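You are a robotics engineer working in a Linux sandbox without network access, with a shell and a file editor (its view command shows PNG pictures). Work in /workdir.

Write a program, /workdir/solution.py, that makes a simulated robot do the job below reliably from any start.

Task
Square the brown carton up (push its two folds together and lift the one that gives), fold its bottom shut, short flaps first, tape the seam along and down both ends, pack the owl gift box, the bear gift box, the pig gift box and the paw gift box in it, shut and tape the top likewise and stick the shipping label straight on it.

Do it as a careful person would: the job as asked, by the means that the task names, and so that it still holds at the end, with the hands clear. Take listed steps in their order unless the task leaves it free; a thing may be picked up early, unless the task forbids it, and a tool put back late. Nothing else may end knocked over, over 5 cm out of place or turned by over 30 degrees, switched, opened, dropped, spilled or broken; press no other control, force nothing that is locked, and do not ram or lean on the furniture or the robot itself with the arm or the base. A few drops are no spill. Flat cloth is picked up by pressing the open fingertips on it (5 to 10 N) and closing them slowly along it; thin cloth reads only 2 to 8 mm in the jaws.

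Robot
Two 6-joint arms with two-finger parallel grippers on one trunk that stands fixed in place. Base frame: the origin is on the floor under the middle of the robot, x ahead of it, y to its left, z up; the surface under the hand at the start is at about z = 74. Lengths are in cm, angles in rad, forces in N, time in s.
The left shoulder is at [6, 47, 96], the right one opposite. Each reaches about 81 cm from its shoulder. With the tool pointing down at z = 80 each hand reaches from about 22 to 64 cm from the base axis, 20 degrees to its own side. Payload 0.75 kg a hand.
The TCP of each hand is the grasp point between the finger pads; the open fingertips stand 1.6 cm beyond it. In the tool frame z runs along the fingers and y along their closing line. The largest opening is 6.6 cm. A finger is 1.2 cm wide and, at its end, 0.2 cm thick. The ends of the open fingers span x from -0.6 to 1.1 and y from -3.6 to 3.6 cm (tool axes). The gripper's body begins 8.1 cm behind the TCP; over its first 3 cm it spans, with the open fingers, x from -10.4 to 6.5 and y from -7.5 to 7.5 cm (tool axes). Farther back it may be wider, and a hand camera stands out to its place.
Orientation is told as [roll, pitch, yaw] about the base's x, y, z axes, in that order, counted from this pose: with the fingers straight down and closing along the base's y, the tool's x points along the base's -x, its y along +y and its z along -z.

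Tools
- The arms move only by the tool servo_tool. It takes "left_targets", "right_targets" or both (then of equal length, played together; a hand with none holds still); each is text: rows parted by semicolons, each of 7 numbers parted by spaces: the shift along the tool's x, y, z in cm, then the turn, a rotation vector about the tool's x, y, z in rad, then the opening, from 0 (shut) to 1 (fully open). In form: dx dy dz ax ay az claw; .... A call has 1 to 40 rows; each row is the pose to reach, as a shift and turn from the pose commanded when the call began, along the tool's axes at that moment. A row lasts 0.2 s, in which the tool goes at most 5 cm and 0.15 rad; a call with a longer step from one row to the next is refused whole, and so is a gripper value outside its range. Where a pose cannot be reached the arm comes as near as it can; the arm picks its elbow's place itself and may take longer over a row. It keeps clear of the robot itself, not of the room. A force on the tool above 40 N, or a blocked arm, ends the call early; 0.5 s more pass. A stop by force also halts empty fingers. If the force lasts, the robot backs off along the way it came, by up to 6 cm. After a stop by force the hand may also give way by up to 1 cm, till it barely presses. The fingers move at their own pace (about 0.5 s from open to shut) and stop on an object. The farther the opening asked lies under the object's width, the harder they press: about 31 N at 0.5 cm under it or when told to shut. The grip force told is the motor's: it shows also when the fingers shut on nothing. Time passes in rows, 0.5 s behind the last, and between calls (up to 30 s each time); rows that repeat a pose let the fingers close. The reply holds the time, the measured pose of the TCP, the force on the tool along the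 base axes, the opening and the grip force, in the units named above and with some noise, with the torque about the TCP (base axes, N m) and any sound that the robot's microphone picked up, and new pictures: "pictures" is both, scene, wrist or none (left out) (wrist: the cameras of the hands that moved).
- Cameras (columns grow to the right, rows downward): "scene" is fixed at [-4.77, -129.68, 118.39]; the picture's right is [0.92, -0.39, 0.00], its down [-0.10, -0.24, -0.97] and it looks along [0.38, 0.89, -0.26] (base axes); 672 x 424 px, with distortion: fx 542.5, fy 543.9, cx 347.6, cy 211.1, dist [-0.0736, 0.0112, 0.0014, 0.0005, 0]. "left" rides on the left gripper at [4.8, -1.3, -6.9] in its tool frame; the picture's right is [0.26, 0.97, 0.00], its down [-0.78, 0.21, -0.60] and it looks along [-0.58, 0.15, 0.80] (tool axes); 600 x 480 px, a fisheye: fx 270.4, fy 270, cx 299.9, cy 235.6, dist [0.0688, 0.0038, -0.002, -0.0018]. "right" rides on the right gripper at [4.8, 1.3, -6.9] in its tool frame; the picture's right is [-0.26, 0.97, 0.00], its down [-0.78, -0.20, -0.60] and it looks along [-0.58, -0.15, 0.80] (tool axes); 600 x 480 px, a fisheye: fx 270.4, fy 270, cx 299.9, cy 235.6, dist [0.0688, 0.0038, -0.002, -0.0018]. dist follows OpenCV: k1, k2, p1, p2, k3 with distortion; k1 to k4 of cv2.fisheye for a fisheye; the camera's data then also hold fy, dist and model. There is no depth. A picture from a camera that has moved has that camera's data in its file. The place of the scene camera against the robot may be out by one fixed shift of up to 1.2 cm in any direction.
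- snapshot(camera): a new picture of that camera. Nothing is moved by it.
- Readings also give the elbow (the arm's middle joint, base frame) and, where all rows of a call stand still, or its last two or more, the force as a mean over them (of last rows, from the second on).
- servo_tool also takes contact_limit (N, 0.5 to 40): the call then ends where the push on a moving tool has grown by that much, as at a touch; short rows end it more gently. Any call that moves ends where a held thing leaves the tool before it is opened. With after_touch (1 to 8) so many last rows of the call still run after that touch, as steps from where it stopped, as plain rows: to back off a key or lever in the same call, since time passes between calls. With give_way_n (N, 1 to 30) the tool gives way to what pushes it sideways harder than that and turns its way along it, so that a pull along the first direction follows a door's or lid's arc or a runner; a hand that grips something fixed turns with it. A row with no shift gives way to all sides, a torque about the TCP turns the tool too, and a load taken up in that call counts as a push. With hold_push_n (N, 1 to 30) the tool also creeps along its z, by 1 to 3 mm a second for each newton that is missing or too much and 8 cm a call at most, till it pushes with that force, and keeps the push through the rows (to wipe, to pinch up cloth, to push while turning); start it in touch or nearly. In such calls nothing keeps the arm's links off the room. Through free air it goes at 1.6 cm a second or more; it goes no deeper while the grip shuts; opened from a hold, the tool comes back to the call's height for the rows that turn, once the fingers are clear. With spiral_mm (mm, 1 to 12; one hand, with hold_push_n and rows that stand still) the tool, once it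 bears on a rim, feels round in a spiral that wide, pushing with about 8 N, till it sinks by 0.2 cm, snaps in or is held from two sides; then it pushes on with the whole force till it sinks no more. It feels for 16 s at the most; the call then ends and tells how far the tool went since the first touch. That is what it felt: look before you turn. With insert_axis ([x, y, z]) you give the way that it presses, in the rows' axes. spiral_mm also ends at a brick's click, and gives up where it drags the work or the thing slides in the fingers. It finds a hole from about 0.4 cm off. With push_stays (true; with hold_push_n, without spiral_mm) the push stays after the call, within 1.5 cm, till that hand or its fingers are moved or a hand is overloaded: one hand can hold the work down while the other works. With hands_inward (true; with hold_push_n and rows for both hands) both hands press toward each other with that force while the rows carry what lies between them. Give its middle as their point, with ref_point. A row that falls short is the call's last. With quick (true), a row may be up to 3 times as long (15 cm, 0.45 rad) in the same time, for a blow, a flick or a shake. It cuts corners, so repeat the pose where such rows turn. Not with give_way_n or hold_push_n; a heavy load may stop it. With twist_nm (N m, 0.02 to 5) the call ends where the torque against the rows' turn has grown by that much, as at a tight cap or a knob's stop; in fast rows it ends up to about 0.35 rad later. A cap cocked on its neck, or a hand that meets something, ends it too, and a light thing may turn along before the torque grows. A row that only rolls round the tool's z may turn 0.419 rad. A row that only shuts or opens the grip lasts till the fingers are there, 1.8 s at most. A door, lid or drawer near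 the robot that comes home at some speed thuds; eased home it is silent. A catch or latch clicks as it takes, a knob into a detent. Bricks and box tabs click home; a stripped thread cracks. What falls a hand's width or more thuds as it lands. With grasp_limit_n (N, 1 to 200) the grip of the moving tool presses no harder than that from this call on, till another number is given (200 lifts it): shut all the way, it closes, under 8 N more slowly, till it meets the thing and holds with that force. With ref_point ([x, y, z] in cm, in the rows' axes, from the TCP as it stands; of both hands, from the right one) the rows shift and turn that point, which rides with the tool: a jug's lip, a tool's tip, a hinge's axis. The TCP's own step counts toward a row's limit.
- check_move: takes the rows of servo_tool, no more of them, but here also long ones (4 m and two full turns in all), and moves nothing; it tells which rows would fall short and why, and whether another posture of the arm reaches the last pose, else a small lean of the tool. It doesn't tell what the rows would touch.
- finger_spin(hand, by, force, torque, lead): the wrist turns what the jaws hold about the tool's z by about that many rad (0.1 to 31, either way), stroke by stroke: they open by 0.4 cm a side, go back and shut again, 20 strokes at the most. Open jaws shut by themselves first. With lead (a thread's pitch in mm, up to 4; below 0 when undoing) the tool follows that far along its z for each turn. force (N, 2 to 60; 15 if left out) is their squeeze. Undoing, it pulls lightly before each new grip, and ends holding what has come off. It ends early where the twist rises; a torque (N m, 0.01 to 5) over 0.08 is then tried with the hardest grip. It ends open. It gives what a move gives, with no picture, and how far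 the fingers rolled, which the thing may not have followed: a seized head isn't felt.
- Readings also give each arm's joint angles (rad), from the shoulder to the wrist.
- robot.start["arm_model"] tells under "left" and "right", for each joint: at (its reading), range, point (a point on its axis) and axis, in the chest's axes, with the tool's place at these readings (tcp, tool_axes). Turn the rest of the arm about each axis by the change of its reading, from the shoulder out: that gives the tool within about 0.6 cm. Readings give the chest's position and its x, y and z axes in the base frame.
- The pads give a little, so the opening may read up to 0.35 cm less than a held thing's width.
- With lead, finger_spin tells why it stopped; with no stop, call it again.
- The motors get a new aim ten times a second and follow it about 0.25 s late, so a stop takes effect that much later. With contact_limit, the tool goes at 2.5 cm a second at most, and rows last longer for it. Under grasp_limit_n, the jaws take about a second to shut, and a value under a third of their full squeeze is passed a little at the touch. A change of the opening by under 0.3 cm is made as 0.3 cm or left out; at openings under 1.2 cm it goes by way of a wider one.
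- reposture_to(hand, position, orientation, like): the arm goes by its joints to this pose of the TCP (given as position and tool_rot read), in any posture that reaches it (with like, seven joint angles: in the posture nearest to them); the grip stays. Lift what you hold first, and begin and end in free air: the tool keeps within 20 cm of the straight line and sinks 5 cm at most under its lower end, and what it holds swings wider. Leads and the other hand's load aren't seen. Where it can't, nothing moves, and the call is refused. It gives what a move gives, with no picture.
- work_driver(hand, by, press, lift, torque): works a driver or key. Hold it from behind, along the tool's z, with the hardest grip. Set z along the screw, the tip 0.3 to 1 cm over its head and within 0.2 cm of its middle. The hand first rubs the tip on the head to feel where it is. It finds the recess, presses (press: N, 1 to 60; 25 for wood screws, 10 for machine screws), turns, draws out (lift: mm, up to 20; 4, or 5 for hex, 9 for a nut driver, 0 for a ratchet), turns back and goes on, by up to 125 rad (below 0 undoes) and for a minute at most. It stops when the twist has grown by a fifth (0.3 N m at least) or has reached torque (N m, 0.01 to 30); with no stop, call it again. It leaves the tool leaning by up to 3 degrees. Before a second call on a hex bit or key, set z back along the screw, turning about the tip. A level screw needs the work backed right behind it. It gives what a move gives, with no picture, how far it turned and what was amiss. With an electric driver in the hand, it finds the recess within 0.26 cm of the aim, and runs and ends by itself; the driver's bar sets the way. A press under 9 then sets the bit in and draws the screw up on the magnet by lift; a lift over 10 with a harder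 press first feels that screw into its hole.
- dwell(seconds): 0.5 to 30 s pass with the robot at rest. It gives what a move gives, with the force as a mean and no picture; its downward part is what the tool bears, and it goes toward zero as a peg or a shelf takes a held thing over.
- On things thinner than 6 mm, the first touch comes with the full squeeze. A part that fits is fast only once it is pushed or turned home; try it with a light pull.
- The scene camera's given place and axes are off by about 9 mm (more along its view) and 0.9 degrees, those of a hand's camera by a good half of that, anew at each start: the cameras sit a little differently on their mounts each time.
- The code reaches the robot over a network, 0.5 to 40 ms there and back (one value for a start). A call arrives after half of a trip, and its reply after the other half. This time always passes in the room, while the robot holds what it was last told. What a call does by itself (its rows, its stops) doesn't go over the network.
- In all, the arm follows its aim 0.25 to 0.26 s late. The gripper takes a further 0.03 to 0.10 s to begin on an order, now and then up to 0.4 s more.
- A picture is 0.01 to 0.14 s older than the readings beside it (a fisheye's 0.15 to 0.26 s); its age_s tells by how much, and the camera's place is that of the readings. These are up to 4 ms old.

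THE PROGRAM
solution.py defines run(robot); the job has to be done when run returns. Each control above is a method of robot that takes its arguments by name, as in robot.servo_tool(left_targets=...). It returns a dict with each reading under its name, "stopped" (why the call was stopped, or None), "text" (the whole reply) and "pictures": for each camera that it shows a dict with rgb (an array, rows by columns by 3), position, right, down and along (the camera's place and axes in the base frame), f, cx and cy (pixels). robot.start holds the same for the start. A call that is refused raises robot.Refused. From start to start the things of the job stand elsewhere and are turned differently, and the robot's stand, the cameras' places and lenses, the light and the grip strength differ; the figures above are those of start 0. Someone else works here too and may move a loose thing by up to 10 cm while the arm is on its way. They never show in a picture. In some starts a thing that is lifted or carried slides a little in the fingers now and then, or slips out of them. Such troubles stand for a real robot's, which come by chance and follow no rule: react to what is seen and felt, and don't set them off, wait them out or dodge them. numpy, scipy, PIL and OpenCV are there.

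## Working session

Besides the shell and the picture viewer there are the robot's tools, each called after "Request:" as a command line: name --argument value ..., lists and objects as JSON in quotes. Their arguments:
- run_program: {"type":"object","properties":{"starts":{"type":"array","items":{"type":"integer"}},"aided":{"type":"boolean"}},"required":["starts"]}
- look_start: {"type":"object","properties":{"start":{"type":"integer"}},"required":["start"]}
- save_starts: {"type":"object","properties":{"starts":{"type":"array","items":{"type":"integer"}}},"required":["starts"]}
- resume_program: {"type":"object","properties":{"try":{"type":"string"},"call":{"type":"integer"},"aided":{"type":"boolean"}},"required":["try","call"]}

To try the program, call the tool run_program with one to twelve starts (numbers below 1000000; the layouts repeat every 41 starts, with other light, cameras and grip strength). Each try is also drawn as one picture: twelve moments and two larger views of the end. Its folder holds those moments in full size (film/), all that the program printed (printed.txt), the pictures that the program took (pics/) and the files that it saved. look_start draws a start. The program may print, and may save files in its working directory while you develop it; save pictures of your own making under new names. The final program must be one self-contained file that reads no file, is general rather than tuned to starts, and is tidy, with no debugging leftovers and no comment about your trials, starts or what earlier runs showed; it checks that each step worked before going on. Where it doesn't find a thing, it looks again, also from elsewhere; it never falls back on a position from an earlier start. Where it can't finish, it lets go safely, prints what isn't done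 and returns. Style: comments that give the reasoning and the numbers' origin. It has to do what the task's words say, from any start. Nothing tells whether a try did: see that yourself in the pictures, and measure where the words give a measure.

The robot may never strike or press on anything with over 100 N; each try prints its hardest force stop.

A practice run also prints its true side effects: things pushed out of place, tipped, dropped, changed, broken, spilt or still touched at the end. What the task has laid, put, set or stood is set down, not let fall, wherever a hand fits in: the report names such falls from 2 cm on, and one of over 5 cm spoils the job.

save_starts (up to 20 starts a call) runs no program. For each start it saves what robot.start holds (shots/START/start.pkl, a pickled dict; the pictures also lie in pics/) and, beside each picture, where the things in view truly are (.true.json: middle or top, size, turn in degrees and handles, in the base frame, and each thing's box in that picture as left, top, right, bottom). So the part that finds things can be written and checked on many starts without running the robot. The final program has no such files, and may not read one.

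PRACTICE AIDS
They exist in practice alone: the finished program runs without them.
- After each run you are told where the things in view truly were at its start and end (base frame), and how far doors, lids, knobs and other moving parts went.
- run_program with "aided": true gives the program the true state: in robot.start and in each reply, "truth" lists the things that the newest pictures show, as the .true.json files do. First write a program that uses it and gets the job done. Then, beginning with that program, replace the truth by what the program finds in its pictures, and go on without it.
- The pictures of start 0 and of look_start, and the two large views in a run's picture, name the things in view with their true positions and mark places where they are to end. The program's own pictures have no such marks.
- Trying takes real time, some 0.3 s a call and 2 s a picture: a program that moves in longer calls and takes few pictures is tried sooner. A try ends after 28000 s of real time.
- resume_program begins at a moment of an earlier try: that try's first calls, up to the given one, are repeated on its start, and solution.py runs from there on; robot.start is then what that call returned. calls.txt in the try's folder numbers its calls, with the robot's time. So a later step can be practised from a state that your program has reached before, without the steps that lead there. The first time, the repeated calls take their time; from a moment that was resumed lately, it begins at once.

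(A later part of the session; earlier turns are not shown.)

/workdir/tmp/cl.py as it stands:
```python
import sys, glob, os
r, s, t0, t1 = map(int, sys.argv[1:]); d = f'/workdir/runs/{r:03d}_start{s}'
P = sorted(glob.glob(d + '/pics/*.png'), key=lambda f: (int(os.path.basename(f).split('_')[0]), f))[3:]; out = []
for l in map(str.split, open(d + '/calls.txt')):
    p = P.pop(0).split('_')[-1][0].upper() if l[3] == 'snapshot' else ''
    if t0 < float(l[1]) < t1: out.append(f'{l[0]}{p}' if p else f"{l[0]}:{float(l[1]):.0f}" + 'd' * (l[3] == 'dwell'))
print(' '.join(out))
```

```bash
cd /workdir && sed -n 520,630p p/80_job.py && cat p/60_eyes.py
```

```text
        rig.move({LEFT: plan.path[2:3]}, 3)
        rig.grip(LEFT, 0)
        rig.move({LEFT: plan.path[3:]}, 4)
        expect(not self.eyes.sees_paint('feeder', LEFT), 'the label has stayed on the feeder')
        rig.left.hold(Label, label_grip(plan.choice))

    def lay_label(self):
        """The right fingertips pin the label down, since its glue clings to the left ones."""
        rig, eyes = self.rig, self.eyes
        plan = plan_lay_label(self.scene, self.carton, rig.left.load.grip)
        rig.travel(LEFT, plan.path[0])
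        eyes.aim(RIGHT, Label(rig.left.now @ inv(rig.left.load.grip)).middle, 24, 70)
        grip = eyes.grip_on(LEFT, 'label', Label(None), RIGHT)
        eyes.glance('carton', RIGHT, 'scene')
        plan = plan_lay_label(self.scene, self.carton, grip)
        label = Label(label_spot(self.carton, plan.choice))
        rig.travel(LEFT, plan.path[0])
        rig.move({LEFT: plan.path[1:2]}, 3)
        pin = plan_pat(self.scene, label, [(0, 0)], plan.swept[1])
        rig.travel(RIGHT, pin.path[0], 0)
        rig.press(RIGHT, pin.path[1], PAT)
        self.things['label'], rig.left.load = label, Load()
        rig.grip(LEFT, 0.2)
        rig.glide({LEFT: plan.path[2:]}, 4)
        rig.glide({RIGHT: [rig.right.aim, pin.path[0]]})

    def pat_label(self):
        rig, spots = self.rig, lattice((-4.2, 0, 4.2), (-2.4, 2.4))
        plan, = self.approach('label', lambda label: plan_pat(self.scene, label, spots), 0)
        sunk = rig.press(RIGHT, plan.path[1], PAT) @ inv(plan.path[1])
        pats = [key for spot in sunk @ plan.path[1:]
                for key in (at(z=1.5) @ spot, spot, Push(spot, PAT), spot, at(z=1.5) @ spot)]
        rig.glide({RIGHT: [*pats[3:], at(z=6) @ pats[-1]]}, 5)
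        self.eyes.find('label', RIGHT, 24, 80)
        self.eyes.glance('carton', RIGHT, 'scene')
        lies = inv(self.carton.pose) @ self.things['label'].pose
        corners = np.abs(apply(lies, Label.outline[:, 0]))[:, :2]
        expect(abs(wrap(yaw(lies), 180)) < 8 and (corners < (LENGTH + BOARD, WIDTH + BOARD)).all(),
               'the label does not lie straight on the top')

    # ---- All of it

    def steps(self):
        def closing(end):
            return [(f'fold the short {end} flaps', self.fold_short),
                    (f'fold the long {end} flaps', self.fold_long), (f'tape the {end}', self.tape)]

        return [('find the things and lay the work out', self.lay_out),
                ('make room', self.make_room), ('square the carton up', self.square_up),
                ('stand it up', self.stand_up), *closing('bottom'), ('turn it over', self.turn_over),
                ('open its top', self.open_top),
                *((f'pack the {name} gift box', partial(self.pack, name)) for name in SLOTS),
                *closing('top'), ('take the label', self.take_label),
                ('lay the label on', self.lay_label), ('press the label down', self.pat_label),
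                ('put the gun back', self.return_gun)]

    def let_go(self):
        """Takes the hands out of a step that went wrong, puts down what they hold, and looks at
        what the step may have left in disorder."""
        rig, fallen = self.rig, {}
        rig.wait(1.5)
        for side in (RIGHT, LEFT):
            held, hand = self.held.get(side), rig.hands[side]
            if held and hand.width < held.width / 2:
                shapes = held.thing.but(pose=hand.now @ inv(hand.load.grip)).fallen()
                fallen[held.name] = side, 34, 75, shapes[1:]
                self.release(side, 1.0, shapes[0])
            if side not in self.held or held.name != 'carton':
                with suppress(*self.troubles):
                    rig.back_off(side)
        for held in list(self.held.values()):
            held.put_down()
        for name, search in fallen.items():
            self.eyes.find(name, *search)
        if self.unsure:
            self.eyes.find('carton', *FLAP_LOOK, [self.carton.with_flaps(self.unsure, angles)
                                                  for angles in lattice(*[(-20, 20, 55)] * 2)])
        self.unsure = ()

    def attempt(self, title, step):
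        """What has failed three times is tried in other ways than the one that seems best."""
        for failures in range(8):
            self.scene.whim = 3.0 * (failures >= 3)
            try:
                step()
                return True
            except self.troubles as trouble:
                print(f'Could not {title}: {trouble}')
                self.complaints += str(trouble)
            with suppress(*self.troubles):
                self.let_go()
            if self.held:
                break
        return False


def run(robot):
    job = Job(robot)
    steps = job.steps()
    while steps and job.attempt(*steps[0]):
        del steps[0]
    if not job.held:
        job.attempt('take the hands away', partial(job.rig.rest, *SIDES))
    print('Not done: ' + '; '.join(title for title, _ in steps) if steps else 'Done.')
# ---- Finding things

# The bounds of each thing's colour less the table's, measured under many lights.
WHITE = (-0.26, 0.0, 0.3), (0.02, 0.22, 9)
PAINTS = {'carton': ((-0.1, -0.9, -1.5), (0.45, -0.09, 1)), 'gun': ((0.42, -0.2, -2), (9, 0.3, 1)),
          'feeder': WHITE, 'label': WHITE,
          'owl': ((-9, 0.0, -2), (-0.27, 0.22, 1)), 'bear': ((-0.2, -9, -1), (0.16, -0.29, 1)),
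          'pig': ((0.05, 0.07, -0.6), (0.36, 0.2, 1)), 'paw': ((-0.08, 0.22, -1.2), (0.3, 9, 1))}

# How far off a thing may be: shifts and turns, and for a carton also its skew and its four flaps.
ON_TABLE = vec(1.2, 1.2, 0.03, 0.1, 0.1, 6)
ASKEW = vec(1.2, 1.2, 1, 2.5, 2.5, 6)  # as it seems before the robot is calibrated
STANDING = vec(1.2, 1.2, 0.15, 0.7, 0.7, 5, 3, 12, 12, 12, 12)
LYING = vec(1.5, 2.5, 0.3, 0.2, 0.2, 6, 8, 3, 3, 3, 3)
IN_HAND = vec(0.4, 0.15, 0.4, 1.5, 7, 1.5)
ROLLING = vec(0.4, 1.0, 0.8, 1.5, 2.5, 2.5)  # the gun, about its roller
# How far off the robot may be: a camera on its mount, each joint's zero and the arm's foot; and
# what the joints' play adds to that in any one picture.
MOUNT = {'scene': vec(0.7, 0.7, 1.1, 0.7, 0.7, 0.7), **dict.fromkeys(SIDES, vec(0.3, 0.3, 0.4, 0.4, 0.4, 0.4))}
FAULTS = vec(1.2, 1.2, 1.2, 3, 2, 2, 0.6, 0.6, 0.6)
PLAY = {'scene': vec(0.15, 0.15, 0.15, 0.06, 0.06, 0.06), **dict.fromkeys(SIDES, vec(0.15, 0.15, 0.15, 0.3, 0.3, 0.3))}

Guess = namedtuple('Guess', 'merit thing')  # a merit of 1 is what a right guess usually has


def best_of(*guesses):
    return max(guesses, key=lambda guess: guess.merit)


def shown(view, mask, thing, poses, scale=1.0):
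    """For each pose, the share of the thing's painted parts that lies on the mask. What can't be
    seen counts a third."""
    points = np.vstack([apply(part.pose, part.half * lattice(
        *(np.linspace(-0.8, 0.8, int(1.2 + np.sqrt(1.5 * h))) for h in part.half))) for part in thing.painted])
    points = points.mean(0) + scale * (points - points.mean(0))
    return view.sample(np.where(view.clear, mask - 1 / 3, 0), view.project(apply(poses, points))).mean(-1) + 1 / 3


def expected(thing):
    """The thing as it should be, and how far from that it may be."""
    if not isinstance(thing, Carton):
        return thing, ON_TABLE if thing.upright else ASKEW
    if not thing.upright:
        return thing, LYING
    thing = thing.put_at(thing)
    if thing.flaps[list(LONG)].min() > 80:
        return thing.with_flaps(SHORT + LONG, 90), np.r_[STANDING[:7], np.ones(4)]
    return thing, STANDING


def around(thing, distance, angle):
    x, y, _ = thing.middle[:, None] + np.arange(-distance, distance + 1)
    return x, y, np.arange(-angle, angle + 1, 10)


def colour_matches(view, mask, thing, xs, ys, turns):
    """Poses near patches of the thing's colour, and how well each matches: a patch should fill
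    the thing's shape, but not the shape enlarged."""
    middle = thing.middle
    spots = lattice(xs, ys, [middle[2]])
    spots = spots[view.sample(ndimage.maximum_filter(mask, 15), view.project(spots)) > 0.5]
    poses = (at(*spots.T)[:, None] @ rz(turns) @ at(*-middle) @ thing.pose).reshape(-1, 4, 4)
    return poses, np.concatenate([2 * shown(view, mask, thing, some) - shown(view, mask, thing, some, 1.5)
                                  for some in np.array_split(poses, len(poses) // 9000 + 1)])


def likely_poses(poses, scores):
    """The best few that aren't alike."""
    for _ in range(8):
        if scores.max(initial=0) > 0.5:
            best = poses[scores.argmax()]
            scores[(norm(place(poses) - place(best)) < 5) & (np.abs(wrap(yaw(poses) - yaw(best))) < 19)] = 0
            yield best


class Eyes:
    def __init__(self, rig):
        self.rig, self.scene = rig, rig.scene
        self.mounts = dict.fromkeys(MOUNT, np.zeros(6))
        self.views, self.casts = [], {}

    def view(self, camera):
        picture = self.rig.robot.snapshot(camera=camera)['pictures'][camera]
        view = View(camera, picture, np.vstack([hand.bulk() for hand in self.rig.hands.values()]))
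        view.given, view.reading = view.pose, camera in SIDES and self.rig.hands[camera].reading
        view.pose = self.true_camera(view, {})
        return view

    def true_camera(self, view, changes):
        """Where a picture was taken from, by the calibration with these changes."""
        camera = view.camera
        pose = view.given @ from_steps(self.mounts[camera] + changes.get((camera, 'mount'), 0) + changes.get(view, 0))
        if camera not in SIDES:
            return pose
        faults = self.rig.hands[camera].faults + changes.get((camera, 'faults'), 0)
        return truly(camera, view.reading, faults) @ inv(view.reading) @ pose

    @lru_cache(maxsize=8)
    def mask(self, view, name):
        """The pixels of a thing's colour. A gift box is a white patch with a rim of its own colour;
        that and the label are filled in where they bear print."""
        def painted(paint):
            return (cv2.inRange(view.colour, *PAINTS[paint] + self.casts[view.camera]) > 0) & view.clear

        own, white = painted(name), painted('label')
        mask = np.float32(own)
        if name not in ('carton', 'gun'):
            patches = ndimage.label(ndimage.binary_closing(own | white, iterations=2))[0]
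            sizes, owns, whites = (np.bincount(patches.ravel(), np.ravel(part)) for part in (patches > 0, own, white))
            mask[:] = 0
            for patch in np.flatnonzero((sizes > 100) & (owns > 0.04 * sizes) & (whites > 0.1 * sizes)):
                hull = cv2.convexHull(cv2.findNonZero(np.uint8(patches == patch)))
                inside = cv2.fillConvexPoly(0 * mask, hull, 1)
                wider, rim = cv2.dilate(inside, None, iterations=3) > 0, inside > cv2.erode(inside, None, iterations=3)
                gift = max(GIFT_SIZES, key=lambda paint: painted(paint)[wider].sum())
                if name not in GIFT_SIZES or name == gift and own[rim].mean() > 0.07:
                    mask = np.maximum(mask, inside)
        return cv2.GaussianBlur(mask, (0, 0), 2)

    def tried(self, views, name, thing, doubt, frame=None):
        """How good a guess turns out, by its edges and its colour, and the thing as fitted.

        Each picture's evidence is kept apart, so that it can be taken anew once the others have
        narrowed the search.
        """
        varied = partial(thing.varied, frame=at(*place(thing.pose)) if frame is None else frame)
        evidence, sight, match = {None: (np.diag(doubt ** -2.0), 0 * doubt)}, {}, {}
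        for view in views + views * (len(views) > 1):
            evidence.pop(view, None)
            weight, pull = map(sum, zip(*evidence.values()))
            mean, spread, sight[view], match[view] = fit_outline(
                view, lambda values: (view.pose @ from_steps(values[:6]), varied(values[6:])),
                self.scene.blocks(name), np.r_[np.zeros(6), np.linalg.solve(weight, pull)],
                block_diag(np.diag(PLAY[view.camera] ** 2), inv(weight)), self.scene.random)
            if match[view] > 0.35:
                sure = inv(spread[6:, 6:])
                evidence[view] = sure - weight, sure @ mean[6:] - pull
        thing = varied(np.linalg.solve(*map(sum, zip(*evidence.values()))))
        seen = sum(sight.values())
        agreement = sum(sight[view] * match[view] for view in views) / max(seen, 0.4 + 0.5 * seen)
        colour = max(shown(view, self.mask(view, name), thing, thing.pose) for view in views)
        return Guess(agreement / thing.CLEAR * min(0.7 + 0.5 * colour, 1), thing)

    def checked(self, views, name, thing, doubt):
        """Tries a guess, and for an open carton also what its flaps tell by themselves."""
        guess = self.tried(views, name, thing, doubt)
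        other = swung(views, guess.thing, self.scene.blocks(name)) if doubt is STANDING else guess.thing
        return guess if other is guess.thing else best_of(guess, self.tried(views, name, other, doubt))

    def searched(self, view, name, thing, doubt, *grid):
        poses = likely_poses(*colour_matches(view, self.mask(view, name), thing, *grid))
        return best_of(Guess(0, thing), *(self.tried([view], name, thing.but(pose=pose), doubt) for pose in poses))

    def most_backed(self, name, guesses):
        """Two edges in one picture can mislead, so the colours in all the pictures have a say."""
        masks = {view: self.mask(view, name) for view in self.views}
        return max(guesses, key=lambda guess: guess.merit > 0.55 and guess.merit + sum(
            colour_matches(view, mask, guess.thing, *around(guess.thing, 6, 10))[1].max(initial=1 / 3)
            for view, mask in masks.items()) / 2)

    def glance(self, name, *cameras, or_else=(), within=16):
        """Finds a thing anew from where the cameras are, also if someone has moved it. `or_else`
        are other shapes that it may have, such as the one it had before a step."""
        guises = [expected(thing) for thing in (self.scene.things[name], *or_else)]
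        self.rig.wait(0.5)  # pictures are up to 0.3 s old
        views = [self.view(camera) for camera in cameras]
        for view, hand in itertools.product(views, self.rig.hands.values()):
            load = moved(hand.now, hand.load.bulk)
            view.clear &= ~view.covered_by(balls(load[:, :3], load[:, 3] + 0.5))
        guess, *others = (self.checked(views, name, *guise) for guise in guises)
        guess = best_of(guess, *(other._replace(merit=other.merit - 0.06) for other in others))
        for (thing, doubt), view in itertools.product(guises, views):
            if guess.merit < thing.SURE:
                alone = best_of(self.tried([view], name, thing, doubt),
                                self.searched(view, name, thing, doubt, *around(thing, within, thing.PERIOD / 2)))
                guess = best_of(guess, self.checked(views, name, alone.thing, doubt))
                if view is views[0]:  # from the others it may be hidden by something foreign
                    guess = best_of(guess, alone._replace(merit=alone.merit - 0.15))
        if guess.merit > 0.7:
            self.scene.things[name] = guess.thing
        return guess.merit > 0.7

    def aim(self, side, target, distance, slope, azimuth=None):
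        plan = plan_look(self.scene, self.rig.hands[side], self.rig.hands[OTHER[side]].bulk(),
                         target, distance, slope, azimuth)
        if plan.room > 0.5:
            self.rig.travel(side, plan.path[0], 1.0)
        return plan.choice.azimuth

    def find(self, name, side, distance=26, slope=65, or_else=()):
        """Goes to look at a thing; where it isn't found, from farther off and from elsewhere."""
        target = self.scene.things[name].middle
        self.rig.rest(OTHER[side])
        azimuth = None
        for farther, turn in ((0, 50), (8, -100), (12, 50), (16, 0)):
            azimuth = self.aim(side, target, distance + farther, slope, azimuth) + turn
            if self.glance(name, side, 'scene', or_else=or_else, within=18 + farther):
                return self.scene.things[name]
        raise Trouble(f'the {name} is not found')

    def grip_on(self, side, name, thing, *cameras):
        """Sees how a thing sits in the fingers. Returns the hand's pose in the thing's frame."""
        self.rig.wait(0.5)
        hand, views = self.rig.hands[side], [self.view(camera) for camera in cameras]
        pads, guess = hand.now @ inv(PAD), Guess(0.6, thing.but(pose=hand.now @ inv(hand.load.grip)))
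        for swivel in (0, -12, 12, -24, 24, -36, 36):
            if guess.merit < 0.85:
                held = thing.but(pose=pads @ ry(swivel) @ PAD @ inv(hand.load.grip))
                guess = best_of(guess, self.tried(views, name, held, IN_HAND, pads))
        hand.hold(thing, inv(guess.thing.pose) @ hand.now)
        return hand.load.grip

    def roller_aside(self, gun):
        """How far the roller is across the seam from where it is thought to be. The left camera
        has both before it while that hand holds the flaps."""
        self.rig.wait(0.5)
        roller, across = gun.pose @ at(*Gun.ROLLER), self.scene.things['carton'].pose[:3, 1]
        merit, seen = self.tried([self.view(LEFT)], 'gun', gun, ROLLING, roller)
        return place(seen.pose @ at(*Gun.ROLLER) - roller) @ across * (merit > 0.45)  # end on, it shows few edges

    def sees_paint(self, name, side):
        """Whether a thing's colour is still where it was."""
        self.rig.wait(0.5)
        view, thing = self.view(side), self.scene.things[name]
        return shown(view, self.mask(view, name), thing, thing.pose) > 0.55

    def sees_tape(self, side, end):
        """The taped share of the way from 3 cm down that end well onto the seam. Tape makes the blue
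        0.4 to 0.6 weaker than it is 5.5 cm to either side, except farther off, where it glares."""
        pose = self.scene.things['carton'].pose
        self.rig.rest(OTHER[side])
        self.aim(side, place(pose @ at(8 * end)), 24, 45, yaw(pose) + 90 + 90 * end)
        self.glance('carton', side, 'scene')
        line = vec(*((LENGTH + BOARD, 0, z) for z in (-3, -1.5)), *((x, 0, 0) for x in (10, 8, 6)))
        points = line * (end, 1, 1) + np.outer((-1, 1, -5.5, 5.5), Y)[:, None]
        view = self.view(side)
        pixels = view.project(apply(self.scene.things['carton'].pose, points))
        blue, clear = view.sample(view.colour[..., 1], pixels), view.sample(view.clear, pixels).min(0) > 0.9
        return np.mean((blue[:2].mean(0) < blue[2:].mean(0) - 0.15) | ~clear)

    def survey(self):
        """Finds the things, and calibrates the robot by seeing them from many postures."""
        shapes = {'carton': Flat(at(z=TABLE)), 'gun': Gun(at(z=TABLE + Gun.HEIGHT)),
                  'feeder': Feeder(at(z=TABLE + Feeder.HEIGHT)),
                  **{name: Gift(at(z=TABLE + size[2] / 2), size) for name, size in GIFT_SIZES.items()}}
        self.views = [self.view(camera) for camera in (LEFT, RIGHT, 'scene')]
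        looks = map(self.look_down, lattice((40, 52, 30), (36, 18, -2, -26, -55), [TABLE]))
        first = self.views[:2] + list(itertools.islice(looks, 5))
        self.find_casts()
        guesses = {name: [] for name in shapes}
        for count, view in enumerate(itertools.chain(first, looks), 1):
            for name, shape in shapes.items():
                turns = np.arange(0, shape.PERIOD, 10) - shape.PERIOD / 2
                guesses[name].append(self.searched(view, name, shape, ON_TABLE, range(20, 72), range(-85, 45), turns))
            if count >= len(first):
                best = {name: self.most_backed(name, guesses[name]) for name in shapes}
                missing = [name for name, guess in best.items() if guess.merit < 0.95 - count / 60]
                if not missing:
                    break
        expect(not missing, 'not found: ' + ', '.join(missing))
        self.scene.things.update({name: guess.thing for name, guess in best.items()})
        map_table(self.scene, self.views)
        for side in (RIGHT, LEFT):
            self.rig.rest(OTHER[side])
            for pose in plan_tour(self.scene, side, self.rig.hands[OTHER[side]].bulk()):
                self.rig.travel(side, pose, 1.0)
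                self.still_view(side)
        self.calibrate()
        map_table(self.scene, self.views)

    def look_down(self, spot):
        side = RIGHT if spot[1] < 0 else LEFT
        self.rig.rest(OTHER[side])
        self.aim(side, spot, 40, 80)
        return self.still_view(side)

    def find_casts(self):
        """Each camera's colour cast is told by the table. The carton is the yellowest third of it."""
        ground, seen = lattice(range(30, 60), range(-62, 30), [TABLE]), {}
        for view in self.views:
            pixels = view.project(ground)
            seen.setdefault(view.camera, []).extend(
                view.sample(view.colour, pixels)[view.sample(view.clear, pixels) > 0.9])
        for camera, colours in seen.items():
            self.casts[camera] = np.median(sorted(colours, key=lambda c: c[1])[len(colours) // 3:], 0)

    def still_view(self, side):
        self.rig.wait(0.5)
        self.views.append(self.view(side))
        return self.views[-1]

    def calibrate(self):
        """Finds each thing in each picture by itself, and then the faults that make all pictures
        agree best. Outlines that stay far off count less and less."""
        things, sights = self.scene.things, {}
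        for view, (name, thing) in itertools.product(self.views, things.items()):
            merit, thing = self.searched(view, name, thing, ASKEW, *around(thing, 6, 10))
            if merit > 0.65:
                sights.setdefault(view, {})[name] = Sight(view, view.pose, thing, self.scene.blocks(name))
        doubts = {**dict.fromkeys(things, ON_TABLE * (4, 4, 1, 1, 1, 2)),
                  **{(camera, 'mount'): doubt for camera, doubt in MOUNT.items()},
                  **{(side, 'faults'): FAULTS for side in SIDES},
                  **{view: PLAY[view.camera] for view in self.views}}
        spreads = np.concatenate(list(doubts.values()))
        index = dict(zip(doubts, np.split(np.arange(len(spreads)), np.cumsum(list(map(len, doubts.values()))))))

        def changes(values):
            return {key: (spreads * values)[i] for key, i in index.items()}

        def fitted(name, changed):
            return things[name].varied(changed[name], at(*place(things[name].pose)))

        def misfits(view, changed):
            pose = self.true_camera(view, changed)
            return np.concatenate([sight.shifts(pose, fitted(name, changed)) for name, sight in sights[view].items()])

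        values = 0 * spreads
        for pixels in (60, 20, 8, 4, 3):
            weight, pull = np.eye(len(values)), -values
            for view, seen in sights.items():
                keys = index.keys() & {view, (view.camera, 'mount'), (view.camera, 'faults'), *seen}
                basis = np.eye(len(values))[np.concatenate([index[key] for key in keys])]
                off = misfits(view, changes(values))
                levers = slopes(lambda step: misfits(view, changes(values + step @ basis)), 0 * basis[:, 0]) @ basis
                trust = np.concatenate([sight.weights for sight in seen.values()]) / (1 + (off / pixels) ** 2) ** 2 / 2
                weight, pull = weight + levers.T * trust @ levers, pull - levers.T * trust @ off
            values = values + np.linalg.solve(weight, pull)
        changed = changes(values)
        things.update({name: fitted(name, changed) for name in things})
        for view in self.views:
            view.pose = self.true_camera(view, changed)
        for camera in MOUNT:
            self.mounts[camera] = self.mounts[camera] + changed[camera, 'mount']
        for side, hand in self.rig.hands.items():
            hand.correct(changed[side, 'faults'])
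```

```bash
cd /workdir && sed -n 1,240p p/30_things.py && cat p/55_fit.py
```

```text
# ==== The things ==================================================================================
# Their measures were taken from the things themselves.

TABLE = 74.0

# A block is a solid cuboid. Balls whose depth is under `bare` may touch it.
Block = namedtuple('Block', 'pose half bare', defaults=[-1.0])


def gap_to_block(bulk, block):
    out = np.abs(apply(inv(block.pose), bulk[..., :3])) - block.half
    deepest = np.maximum(np.maximum(out[..., 0], out[..., 1]), out[..., 2])
    gaps = norm(np.maximum(out, 0)) + np.minimum(deepest, 0) - bulk[..., 3]
    return np.where(bulk[..., 4] < block.bare, 99, gaps).min(-1)


def worked_on(blocks, bare):
    return [block._replace(bare=bare) for block in blocks]


def filling(half, radius):
    """Balls that line a cuboid from within, its corners included."""
    inner = np.maximum(np.asarray(half) - 0.6 * radius, 0)
    grid = lattice(*(np.linspace(-h, h, int(np.ceil(h / radius / 1.3)) + 1) for h in inner))
    return balls(grid[np.isclose(np.abs(grid), inner).any(1)], radius)


def dashed(corners, step):
    """A closed line through the corners, cut into dashes [n, 2, 3] of about that length."""
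    points = np.vstack([np.linspace(a, b, int(norm(b - a) / step + 0.6) or 1, endpoint=False)
                        for a, b in zip(corners, np.roll(corners, -1, 0))])
    return np.stack([points, np.roll(points, -1, 0)], 1)


def rectangle(pose, x, y, step=0.8):
    return dashed(apply(pose, [(x, y, 0), (-x, y, 0), (-x, -y, 0), (x, -y, 0)]), step)


def circle(centre, radius):
    return dashed(centre + place(rz(np.arange(0, 360, 12)) @ at(radius)), np.inf)


def faces_of(block, step):
    """The rims of a block's six faces."""
    turns = [rx(0), rx(180), rx(90), rx(-90), ry(90), ry(-90)]
    sizes = [np.abs(block.half @ turn[:3, :3]) for turn in turns]
    return [rectangle(block.pose @ turn @ at(z=z), x, y, step) for turn, (x, y, z) in zip(turns, sizes)]


def outline_of(*rims):
    """The dashes of these rims; of two that lie on each other, only one."""
    dashes = np.concatenate(rims)
    middles = dashes.mean(1)
    return dashes[~np.tril(norm(middles[:, None] - middles) < 0.15, -1).any(1)]


class Thing:
    """Something with a pose. Its blocks (`parts`), the edges that can be seen on it (`outline`) and
    the blocks that bear its colour (`painted`) are given in its own frame."""
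    parts = ()
    painted = property(lambda self: self.parts)
    PERIOD = 180  # turned by so much, it looks the same
    CLEAR = 0.8  # about this share of its outline shows as edges in a picture
    SURE = 0.9  # a guess of this merit ends the search for it
    WEIGHT, BALANCE, CONTACT = 0.0, 0 * Z, 0 * Z  # where a held thing is heavy, or pushed with

    def __init__(self, pose):
        self.pose = pose

    @property
    def upright(self):
        return self.pose[2, 2] > 0.7

    @property
    def middle(self):
        return place(self.pose @ np.mean([part.pose for part in self.painted], 0))

    def but(self, **changes):
        twin = object.__new__(type(self))
        vars(twin).update(vars(self), **changes)
        return twin

    def blocks(self):
        return [part._replace(pose=self.pose @ part.pose) for part in self.parts]

    def fallen(self):
        """The thing on the table under where it is, in each way that it can rest, the nearest first."""
        ground = at(*place(self.pose)[:2], TABLE) @ rz(yaw(self.pose))
        return [self.but(pose=ground @ rest)
                for rest in sorted(self.rests, key=lambda rest: -rest[2, :3] @ self.pose[2, :3])]

    def varied(self, change, frame):
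        """The thing shifted and turned by six numbers, in the given frame."""
        return self.but(pose=frame @ from_steps(change[:6]) @ inv(frame) @ self.pose)


GIFT_SIZES = {'owl': (9.2, 5.4, 4.2), 'bear': (7.0, 5.0, 3.2),
              'pig': (5.2, 5.2, 3.4), 'paw': (5.2, 5.2, 2.8)}


class Gift(Thing):
    """A gift box. Its frame is at its middle, with z up."""
    rests = property(lambda self: at(z=self.half[2] + vec(0, 4)))  # it may lie on a packed one

    def __init__(self, pose, size):
        super().__init__(pose)
        self.half = vec(*size) / 2
        self.parts = [Block(at(), self.half)]
        self.bulk = filling(self.half, 0.9)
        x, y, z = self.half
        self.outline = outline_of(*faces_of(self.parts[0], 0.7), rectangle(at(z=z), 0.88 * x, 0.88 * y))


class Label(Thing):
    """The label. Its frame is at the middle of the end that overhangs the feeder, with x along it."""
    HALF = vec(5.7, 3.8, 0.05)
    parts, outline = [Block(at(HALF[0]), HALF)], rectangle(at(HALF[0]), *HALF[:2])
    bulk = moved(at(HALF[0]), filling(HALF, 1.0))


class Feeder(Thing):
    """The feeder with the label on it, in the label's frame."""
    HEIGHT, PERIOD = 7.5, 360
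    parts = [Block(at(8.7, 0, -3.8), vec(5.4, 5.9, 3.7)), *Label.parts]
    painted, outline = Label.parts, outline_of(Label.outline, *faces_of(parts[0], 1.0))


class Gun(Thing):
    """The tape gun. Its frame is at the middle of the handle, with x toward the nose and z along
    the roll's axis, which is upright while it lies on the table."""
    HEIGHT, WEIGHT, PERIOD, CLEAR, SURE = 2.9, 4.0, 360, 0.7, 1.1
    BALANCE, HUB = vec(11, 1.5, 0), vec(12.7, 2.47, 0)
    CONTACT = ROLLER = vec(23.45, -3.3, 0)
    # On either side, on its handle's end and its roller, or anyhow on its roll.
    rests = [*at(z=vec(HEIGHT, 2.1, 1.7)) @ ry(vec(0, -4, -7)) @ rx(vec(0, 180, 90)),
             *at(HUB[0], 0, 5.3) @ ry(np.linspace(-21, 48, 7)) @ rx(-90) @ at(*-HUB)]
    parts = [Block(at(0.28), vec(6.15, 1.0, 1.45)), Block(at(21, -1), vec(4.0, 3.6, 2.7)),
             Block(at(*HUB), vec(5.1, 2.7, 2.6)), Block(at(*HUB), vec(2.7, 5.1, 2.6))]
    rims = outline_of(*faces_of(parts[0], 1.0), circle(HUB + 2.7 * Z, 3.55),
                      circle(HUB + 2.4 * Z, 5.3), circle(HUB - 2.4 * Z, 5.3))
    plate = dashed(vec((5.45, -1.65, 0), (5.45, 3.95, 0), (15.8, 3.95, 0), (23.85, -3, 0),
                       (23.25, -4, 0), (19, -2.85, 0)) - HEIGHT * Z, 1.0)
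    tape = rectangle(at(20.5, 1.8) @ rz(-47.5) @ rx(90), 5.7, 2.4)
    bulk = np.vstack([balls(lattice((-4.5, -1, 2.5), [0], [0]), 1.9),
                      balls(HUB + place(rz(np.arange(0, 360, 60)) @ at(3)), 3.0),
                      balls([(19.5, -1, 0), (22.5, -2.3, 0), (22.5, 0.5, 0)], 2.7)])

    @property
    def capsized(self):
        """Then it shows the metal plate that it should lie on, which hides most of the roll."""
        return self.pose[2, 2] < -0.7

    @property
    def painted(self):
        return [self.parts[0], Block(at(*self.HUB + 2.7 * Z), vec(2.8, 2.8, 0))][:1 if self.capsized else 2]

    @property
    def outline(self):
        x, y, _ = self.rims[:, 0].T
        if self.capsized:
            return np.vstack([self.rims[(x < 5.4) | (y > 4)], self.plate])
        return self.rims if self.upright else np.vstack([self.rims, self.plate, self.tape])


# The carton: half its inner length and width, its walls' height from crease to crease, the length
# of a flap, and the board's thickness.
LENGTH, WIDTH, WALL, FLAP, BOARD = 11.0, 8.0, 10.1, 8.0, 0.35
DEPTH = WALL / 2 + FLAP  # from the middle of a wall to the end of its flap
SHORT, LONG = (0, 1), (2, 3)  # the flaps at +x and -x, and at -y and +y


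class Flat(Thing):
    """The carton as it comes. Its frame is on the table under the middle of its lower long wall,
    with x toward the top flaps and y toward the left fold."""
    MIDDLE, HALF = at(0, -WIDTH, 0.6), vec(DEPTH, LENGTH + WIDTH, 0.6)
    ANGLE = 2  # the short walls' slope, by which the right fold stands 0.55 cm off the table
    parts = [Block(MIDDLE, HALF)]
    bulk = moved(MIDDLE, filling(HALF, 1.0))
    outline = rectangle(MIDDLE @ rx(-1) @ at(z=0.2), *HALF[:2])


class Carton(Thing):
    """The squared carton. Its frame is in the middle of the rim that is worked on, level with the
    long flaps' creases, with x along the seam and z out of the carton.

    `flaps` are the angles of that rim's flaps, 0 when straight and 90 when shut. `floored` says
    that the other end is shut, `skew` by how much the walls are out of square.
    """
    HALVES = WIDTH, WIDTH, LENGTH, LENGTH
    CLEAR = property(lambda self: 0.73 if self.flaps.min() > 80 else 0.8)  # tape hides the seam

    def __init__(self, pose, flaps=(0, 0, 0, 0), floored=False, skew=0.0):
        super().__init__(pose)
        self.flaps, self.floored, self.skew = vec(*flaps), floored, skew

    @property
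    def height(self):
        return WALL + (BOARD / 2 if self.floored else FLAP)

    def standing(self, x, y, azimuth):
        return self.but(pose=at(x, y, TABLE + self.height) @ rz(azimuth))

    def fallen(self):
        """Standing, or lying on a long wall; with one end shut, also upside down."""
        shut = self.floored or self.flaps.min() > 80
        carton = Carton(None, floored=shut).standing(*self.middle[:2], yaw(self.pose))
        middle = carton.pose @ at(z=WIDTH + BOARD - carton.height)
        facing = 180 * (self.pose[:3, 2] @ middle[:3, 1] > 0)
        lying = [carton.but(pose=middle @ rz(turn) @ rx(90) @ at(z=WALL / 2)) for turn in (facing, facing + 180)]
        return [carton, *lying, Carton(None, [90] * 4).put_at(carton)][:4 if shut else 2]

    def put_at(self, other):
        return self.standing(*place(other.pose)[:2], yaw(other.pose))

    def with_flaps(self, pair, angle):
        flaps = self.flaps.copy()
        flaps[list(pair)] = angle
        return self.but(flaps=flaps)

    @property
    def creases(self):
        """A frame at the middle of each flap's crease: x points inward, z out of the carton.
        The short flaps are creased one board lower, so that the long ones can lie on them."""
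        ends = rz(vec(180, 0)) @ at(-LENGTH) @ rz(self.skew) @ at(-BOARD / 2, 0, -BOARD)
        sides = rz(vec(90, -90) + self.skew) @ at(-WIDTH) @ rz(-self.skew) @ at(-BOARD / 2)
        return np.concatenate([ends, sides])

    @property
    def parts(self):
        """The four flaps, then the four walls."""
        creases, down = self.creases, self.height / 2
        flaps, walls = creases @ ry(self.flaps) @ at(z=FLAP / 2), creases @ at(z=-down)
        return ([Block(p, vec(BOARD / 2, h, FLAP / 2)) for p, h in zip(flaps, self.HALVES)]
                + [Block(p, vec(BOARD / 2, h, down)) for p, h in zip(walls, self.HALVES)])

    def panels(self, step):
        """The rims of the flaps, which are cut 0.25 cm narrow, and of the walls."""
        rims = []
        for crease, angle, half, low in zip(self.creases, self.flaps, self.HALVES, (BOARD, BOARD, 0, 0)):
            down = self.height / 2 - low
# ---- Fitting an outline to a picture's edges

def hidden(eye, points, blocks):
    """Which points lie behind a block. Blocks are shrunk a little, not to hide their own edges."""
    behind = np.zeros(len(points), bool)
    for block in blocks:
        start, *ends = apply(inv(block.pose), np.vstack([eye, points]))
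        half = np.maximum(block.half - 0.25, 0.001)
        low, high = ((sign * half - start) / (ends - start + 1e-9) for sign in (-1, 1))
        enter, leave = np.minimum(low, high).max(1), np.maximum(low, high).min(1)
        behind |= (0 < enter) & (enter < leave) & (enter < 1 - 0.5 / norm(ends - start))
    return behind


def edges_across(view, pixels, tangents, reach):
    """For each point of an outline and each pixel's step across it, how surely there is an edge
    that runs the same way. A faint crease counts nearly as much as a stark edge."""
    normals = tangents[:, ::-1] * (1, -1)
    grid = (pixels + np.multiply.outer(np.arange(-reach, reach + 1), normals)
            + np.multiply.outer(vec(-3, -1, 1, 3), tangents)[:, None])
    du, dv = (view.sample(slope, grid).mean(0) for slope in view.slopes)
    across, along = (norm(du * way[:, :1] + dv * way[:, 1:]).T for way in (normals, tangents))
    peaks = (across == ndimage.maximum_filter1d(across, 3)) & (view.sample(view.clear, grid[1]).T > 0.5)
    return peaks * np.maximum(across ** 3 - 5 * across * along ** 2, 0) / (across ** 3 + 1)


def settle(edges, levers, weights, so_far, starts, blurs):
    """Lets each start climb to where most points lie on edges, first on blurred ones. `levers`
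    tell how far the unknowns, which are scaled to a spread of 1, move each point across its edge.
    Where edges are dense, as in print, meeting one proves little."""
    reach, points = edges.shape[1] // 2, np.arange(len(edges))
    clutter = 0.12 + 2.5 * ndimage.gaussian_filter1d(edges, 10, mode='constant')
    for blur in blurs:
        gain = np.log1p(ndimage.gaussian_filter1d(edges / clutter, blur, mode='constant') * 2.5 * blur)
        gain[:, [0, 1, -2, -1]] = 0
        pull = np.gradient(gain, axis=1)
        ease = inv(levers.T * weights @ levers / blur ** 2 + np.eye(starts.shape[1]))
        for _ in range(8):
            steps = np.clip(np.rint(starts @ levers.T).astype(int) + reach, 0, 2 * reach)
            starts = starts + 1.5 * (pull[points, steps] * weights @ levers - so_far - starts) @ ease
    return starts[np.argmax(gain[points, steps] @ weights - norm(so_far + starts) ** 2 / 2)]


class Sight:
    """The dashes of a thing's outline that a picture shows, if it was taken from `pose`.
    `others` are further blocks that may hide them."""

    def __init__(self, view, pose, thing, others):
        dashes = apply(thing.pose, thing.outline.reshape(-1, 3)).reshape(-1, 2, 3)
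        pixels = view.project(dashes.mean(1), pose)
        facing = ~hidden(place(pose), dashes.mean(1), others + thing.blocks())
        seen = facing & (view.sample(view.clear, pixels) > 0.5)
        spans = (view.project(dashes[:, 1], pose) - view.project(dashes[:, 0], pose))[seen]
        self.view, self.share = view, seen.sum() / max(facing.sum(), 1)
        self.seen, self.pixels = seen, pixels[seen]
        self.tangents = spans / np.maximum(norm(spans), 1e-6)[:, None]
        # Neighbouring dashes err alike, so only about every 4 cm or 20 pixels tell something new.
        self.weights = np.minimum(norm(spans) / 20, norm(dashes[:, 1] - dashes[:, 0])[seen] / 4)

    def shifts(self, pose, thing):
        """By how many pixels each dash moves across itself if camera and thing are so instead."""
        pixels = self.view.project(apply(thing.pose, thing.outline.mean(1)[self.seen]), pose)
        return ((pixels - self.pixels) * self.tangents[:, ::-1] * (1, -1)).sum(1)


def slopes(function, values):
    return np.transpose([function(values + 0.01 * unit) for unit in np.eye(len(values))]
                        - function(values)) / 0.01


def fit_outline(view, model, others, mean, spread, random):
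    """Improves a Gaussian belief by one picture. `model` gives, for values of the unknowns, the
    camera's pose and the thing.

    Returns the new mean and covariance, the share of the outline that is in sight, and the share
    of that which lies on edges.
    """
    root, change = np.linalg.cholesky(spread + 1e-10 * np.eye(len(mean))), np.zeros(len(mean))
    for reach, blurs, count in ((48, (7, 4, 2.5, 1.5), 200), (24, (4, 2.5, 1.5), 80), (10, (1.3,), 1)):
        sight = Sight(view, *model(mean + root @ change), others)
        if len(sight.pixels) < 8:
            return mean, spread, 0, 0
        levers = slopes(lambda change: sight.shifts(*model(mean + root @ change)), change)
        edges = edges_across(view, sight.pixels, sight.tangents, reach)
        starts = random.normal(size=(count, len(mean))) * np.linspace(0, reach / 40, count)[:, None]
        step = settle(edges, levers, sight.weights, change, starts, blurs)
        change = change + step
    # The last step is exact, so that what no edge tells of stays just as it was believed.
    offsets = np.arange(-reach, reach + 1) - (levers @ step)[:, None]
    edges *= np.abs(offsets) < 2.5
    met, shifts = edges.max(1), levers @ change + np.average(offsets, 1, edges + 1e-9)
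    trust = levers.T * sight.weights * met / 1.5 ** 2
    left = root @ inv(trust @ levers + np.eye(len(mean)))
    return mean + left @ trust @ shifts, left @ root.T, sight.share, np.average(met, weights=sight.weights)


def swung(views, carton, others):
    """A flap that is far from where it should be hardly spoils the fit of a whole carton. So each
    is also tried by itself all round its crease, and put where clearly more of its rim is on edges."""
    for flap, half in enumerate(carton.HALVES):
        angles = np.arange(-100, 91 if flap in LONG else 106, 2.5)
        rim = rectangle(at(z=FLAP / 2) @ ry(-90), FLAP / 2, half - 0.25, 1.5)
        rim = rim[rim[..., 2].min(1) > 1]
        fan = Thing(carton.pose @ carton.creases[flap]).but(outline=apply(ry(angles), rim.reshape(-1, 3)))
        rest = others + [block for i, block in enumerate(carton.blocks()) if i != flap]
        alike = np.abs(angles - carton.flaps[flap]) < 12
        scores = 2.0 * alike
        for view in views:
            sight = Sight(view, view.pose, fan, rest)
            met = edges_across(view, sight.pixels, sight.tangents, 4)[:, 1:-1].max(1) if sight.seen.any() else 0
            scores += np.bincount(np.flatnonzero(sight.seen) // len(rim), sight.weights * (met - 0.45), len(angles))
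        if not alike[scores.argmax()]:
            carton = carton.with_flaps([flap], angles[scores.argmax()])
    return carton
```

```bash
cd /workdir && python3 tmp/cl.py 146 238 230 470 | cut -c1-170 | head -130; cat tmp/v4.py
```

```text
131:232 132:233d 133L 134:235 135:236 136:238 137:242 138:243d 139L 140S 141:245 142:246d 143L 144:249 145:253 146:255 147:262 148:263d 149L 150:266 151:267 152:269 153:2
import sys
exec(open('/workdir/d2.py').read())
fs, names = [], []
for a in sys.argv[3:]:
    r, s, ns = a.split(':'); P = call_pics((int(r), int(s)))
    fs += [P[int(n)] for n in ns.split(',')]; names += ns.split(',')
sheet(fs, int(sys.argv[1]), int(sys.argv[2]), names)
```

```bash
cd /workdir && python3 tmp/cl.py 146 238 260 480; sed -n 240,275p p/30_things.py; cat runs/146_start238/printed.txt
```

```text
147:262 148:263d 149L 150:266 151:267 152:269 153:271 154:272d 155L 156S 157:273 158:274d 159L 160:277 161:281 162:283 163:284 164:285d 165L 166:288 167:289 168:291 169:294 170:296 171:298d 172R 173S 174:301 175:305 176:306d 177L 178R 179S 180:308 181:310 182:312 183:314 184:316 185:317 186:320 187:324 188:327 189:333 190:334 191:339 192:344 193:359d 194:365 195:366 196:369 197:370 198:371d 199R 200S 201:381 202:382d 203R 204S 205:385 206:387 207:395 208:396 209:397 210:399 211:402 212:407 213:408d 214L 215S 216:418 217:421 218:422d 219R 220S 221:429 222:430 223:432 224:433 225:435 226:438 227:443 228:444d 229L 230S 231:452 232:456 233:458d 234L 235R 236S 237:464 238:470d 239:474 240:479
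            down = self.height / 2 - low
            rims += [rectangle(crease @ ry(angle) @ at(z=FLAP / 2) @ ry(-90), FLAP / 2, half - 0.25, step),
                     rectangle(crease @ at(z=-down) @ ry(-90), down, half + BOARD / 2, step)]
        return rims

    @property
    def outline(self):
        return np.concatenate(self.panels(1.0))

    def varied(self, change, frame):
        return super().varied(change, frame).but(skew=self.skew + change[6], flaps=self.flaps + change[7:])

    @property
    def bulk(self):
        top = FLAP * max(0, cos(self.flaps).max())
        half = vec(LENGTH + BOARD, WIDTH + BOARD, (top + self.height) / 2)
        return moved(at(z=top - half[2]), filling(half, 2.5))


def raised(flat, angle):
    """The carton as it lies once its short walls have risen so, with its frame at the bottom rim."""
    middle = at(-WALL / 2, -WIDTH * cos(angle), BOARD + WIDTH * sin(angle))
    return Carton(flat.pose @ middle @ rz(-90) @ rx(90), skew=angle - 90)


def flattened(carton):
    """The reverse: how a lying carton would lie if flat, and how far its short walls have risen."""
    if isinstance(carton, Flat):
        return carton, Flat.ANGLE
    angle = 90 + carton.skew
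    pose = carton.pose @ inv(raised(Flat(at()), angle).pose)
    return Flat(at(*place(pose)[:2], TABLE) @ rz(yaw(pose))), angle


# ==== The room that is left =======================================================================

Could not find the things and lay the work out: the left hand has no room to look round
Could not fold the short bottom flaps: the carton is not found
Could not fold the short bottom flaps: there is no room for the hands at the carton
Could not fold the short bottom flaps: a flap is jammed
Done.
```

```bash
cd /workdir && python3 tmp/v4.py 4 480 146:238:199,200,203,204,213,214,215,219,220,229,230,234,235,236 2>&1 | tail -3 || true; python3 tmp/v4.py 4 480 146:238:199,200,203,204,214,215,219,220,229,230,234,236
```

```text
    fs += [P[int(n)] for n in ns.split(',')]; names += ns.split(',')
           ~^^^^^^^^
KeyError: 213
```

View /workdir/tmp/a.png

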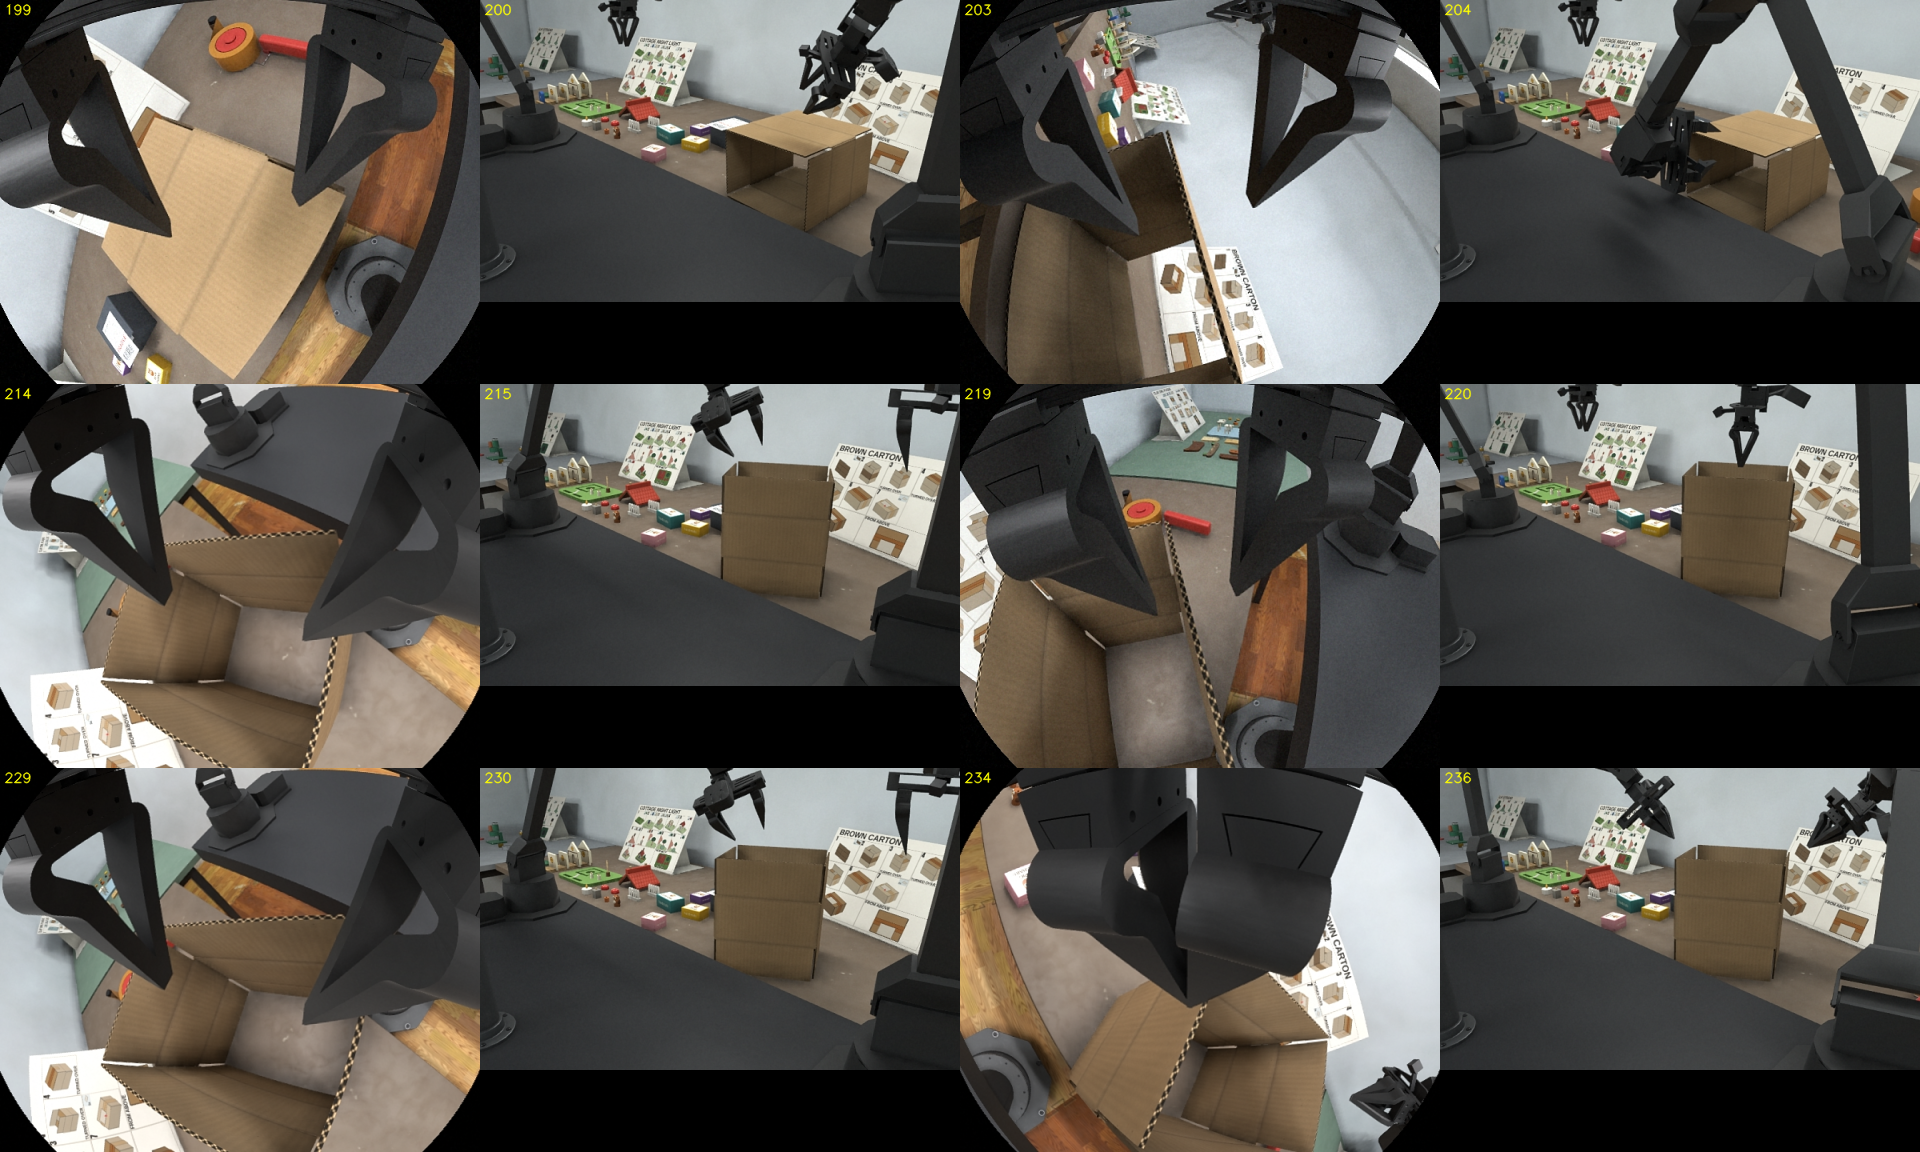

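```bash
cd /workdir && python3 tmp/cl.py 146 238 450 600; cat tmp/jb.py; grep -n "def " d2.py; ls tmp/*146_238*; ls -t tmp/*.py | head -8
```

```text
231:452 232:456 233:458d 234L 235R 236S 237:464 238:470d 239:474 240:479 241:480 242:481d 243L 244S 245:489 246:490d 247L 248S 249:500 250:501d 251L 252S 253:512 254:512d 255L 256S 257:523d 258:525 259:526d 260L 261S 262:547 263:548d 264L 265S 266:554 267:556 268:557d 269R 270S 271:560 272:562 273:566 274:567 275:569 276:572 277:577 278:578d 279L 280S 281:586 282:590 283:591d 284L 285R 286S 287:598
exec(open('/workdir/d2.py').read())
def job_of(r, n):
    E = eyes_after_survey((r, n)); f = f'/workdir/tmp/job{r}_{n}.pkl'
    job = Job(SimpleNamespace(Refused=KeyError, start=shot(0)[0])); job.things.update(E.scene.things); job.scene.edge, job.scene.bare = E.scene.edge, E.scene.bare
    if not os.path.exists(f):
        job.eyes.survey = lambda: 0; job.lay_out(); pickle.dump({k: freeze(getattr(job, k)) for k in ('folding', 'taping', 'packing', 'packer', 'needed')}, open(f, 'wb'))
    for k, v in pickle.load(open(f, 'rb')).items(): setattr(job, k, thaw(v))
    return job
5:def rdir(n=None):
7:def picture(f):
9:def load(f): return View(f[:-4].split('_')[-1], picture(f))
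10:def shot(n):
15:def sheet(ims, cols=3, w=600, names=None, out='/workdir/tmp/a.png'):
35:def start_views(S):
38:def start_scene(n):
55:def draw(sc, extra=(), dots=None, k=2):
65:def overlay(v, pose, dashes, blocks=(), col=(0, 255, 0), k=1, im=None):
71:def pmap(f, xs):
74:def old_log(r):
82:def bare_bulk(reply): return np.vstack([Hand(s, reply).bulk() for s in SIDES])
84:def log_of(r):
91:def eyes_of(n):
93:def err(th, tr):
98:def show(v, *things, k=1, mask=None):
103:def thaw(x):
107:def job_at(r, k):
113:def surveyed(r):
121:def look_at(r, k, L=None):
128:def looks_sheet(r, ks, w=450, cols=4):
133:def trace(r, t0, t1, side=RIGHT, F=np.eye(4), P=np.eye(4)):
138:def film(r, t):
140:def legs(r, end='top', t0=0):
149:def freeze(x): return (type(x).__name__, {k: v for k, v in vars(x).items() if k != 'parts'}) if isinstance(x, Thing) else x
150:def dry_at(n, k):
155:def pics_of(r): return sorted(glob.glob(rdir(r) + '/pics/*.png'), key=lambda f: (int(os.path.basename(f).split('_')[0]), f))
156:def replay_survey(r, hook=None):
160:    def put(s, pose): h = rig.hands[s]; h.reading = pose; h.now = h.aim = truly(s, pose, h.faults)
163:    def snapshot(camera):
172:def eyes_after_survey(r):
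183:    def put(s, pose): h = rig.hands[s]; h.reading = pose; h.now = h.aim = truly(s, pose, h.faults)
184:    def at_pics(*ns, claw=1.0):
191:def told(c): return f'{place(c.pose).round(1)} {yaw(c.pose):.0f} skew {c.skew:.1f} flaps {c.flaps.round()}'
192:def call_pics(r):
195:def pic_no(r, *calls): P = call_pics(r); return [int(os.path.basename(P[c]).split('_')[0]) for c in calls]
tmp/eyes146_238.pkl
tmp/job146_238.pkl
tmp/views146_238.pkl
tmp/k8.py
tmp/k7.py
tmp/k2.py
tmp/e.py
tmp/k6.py
tmp/k5.py
tmp/view_old.py
tmp/k4.py
```

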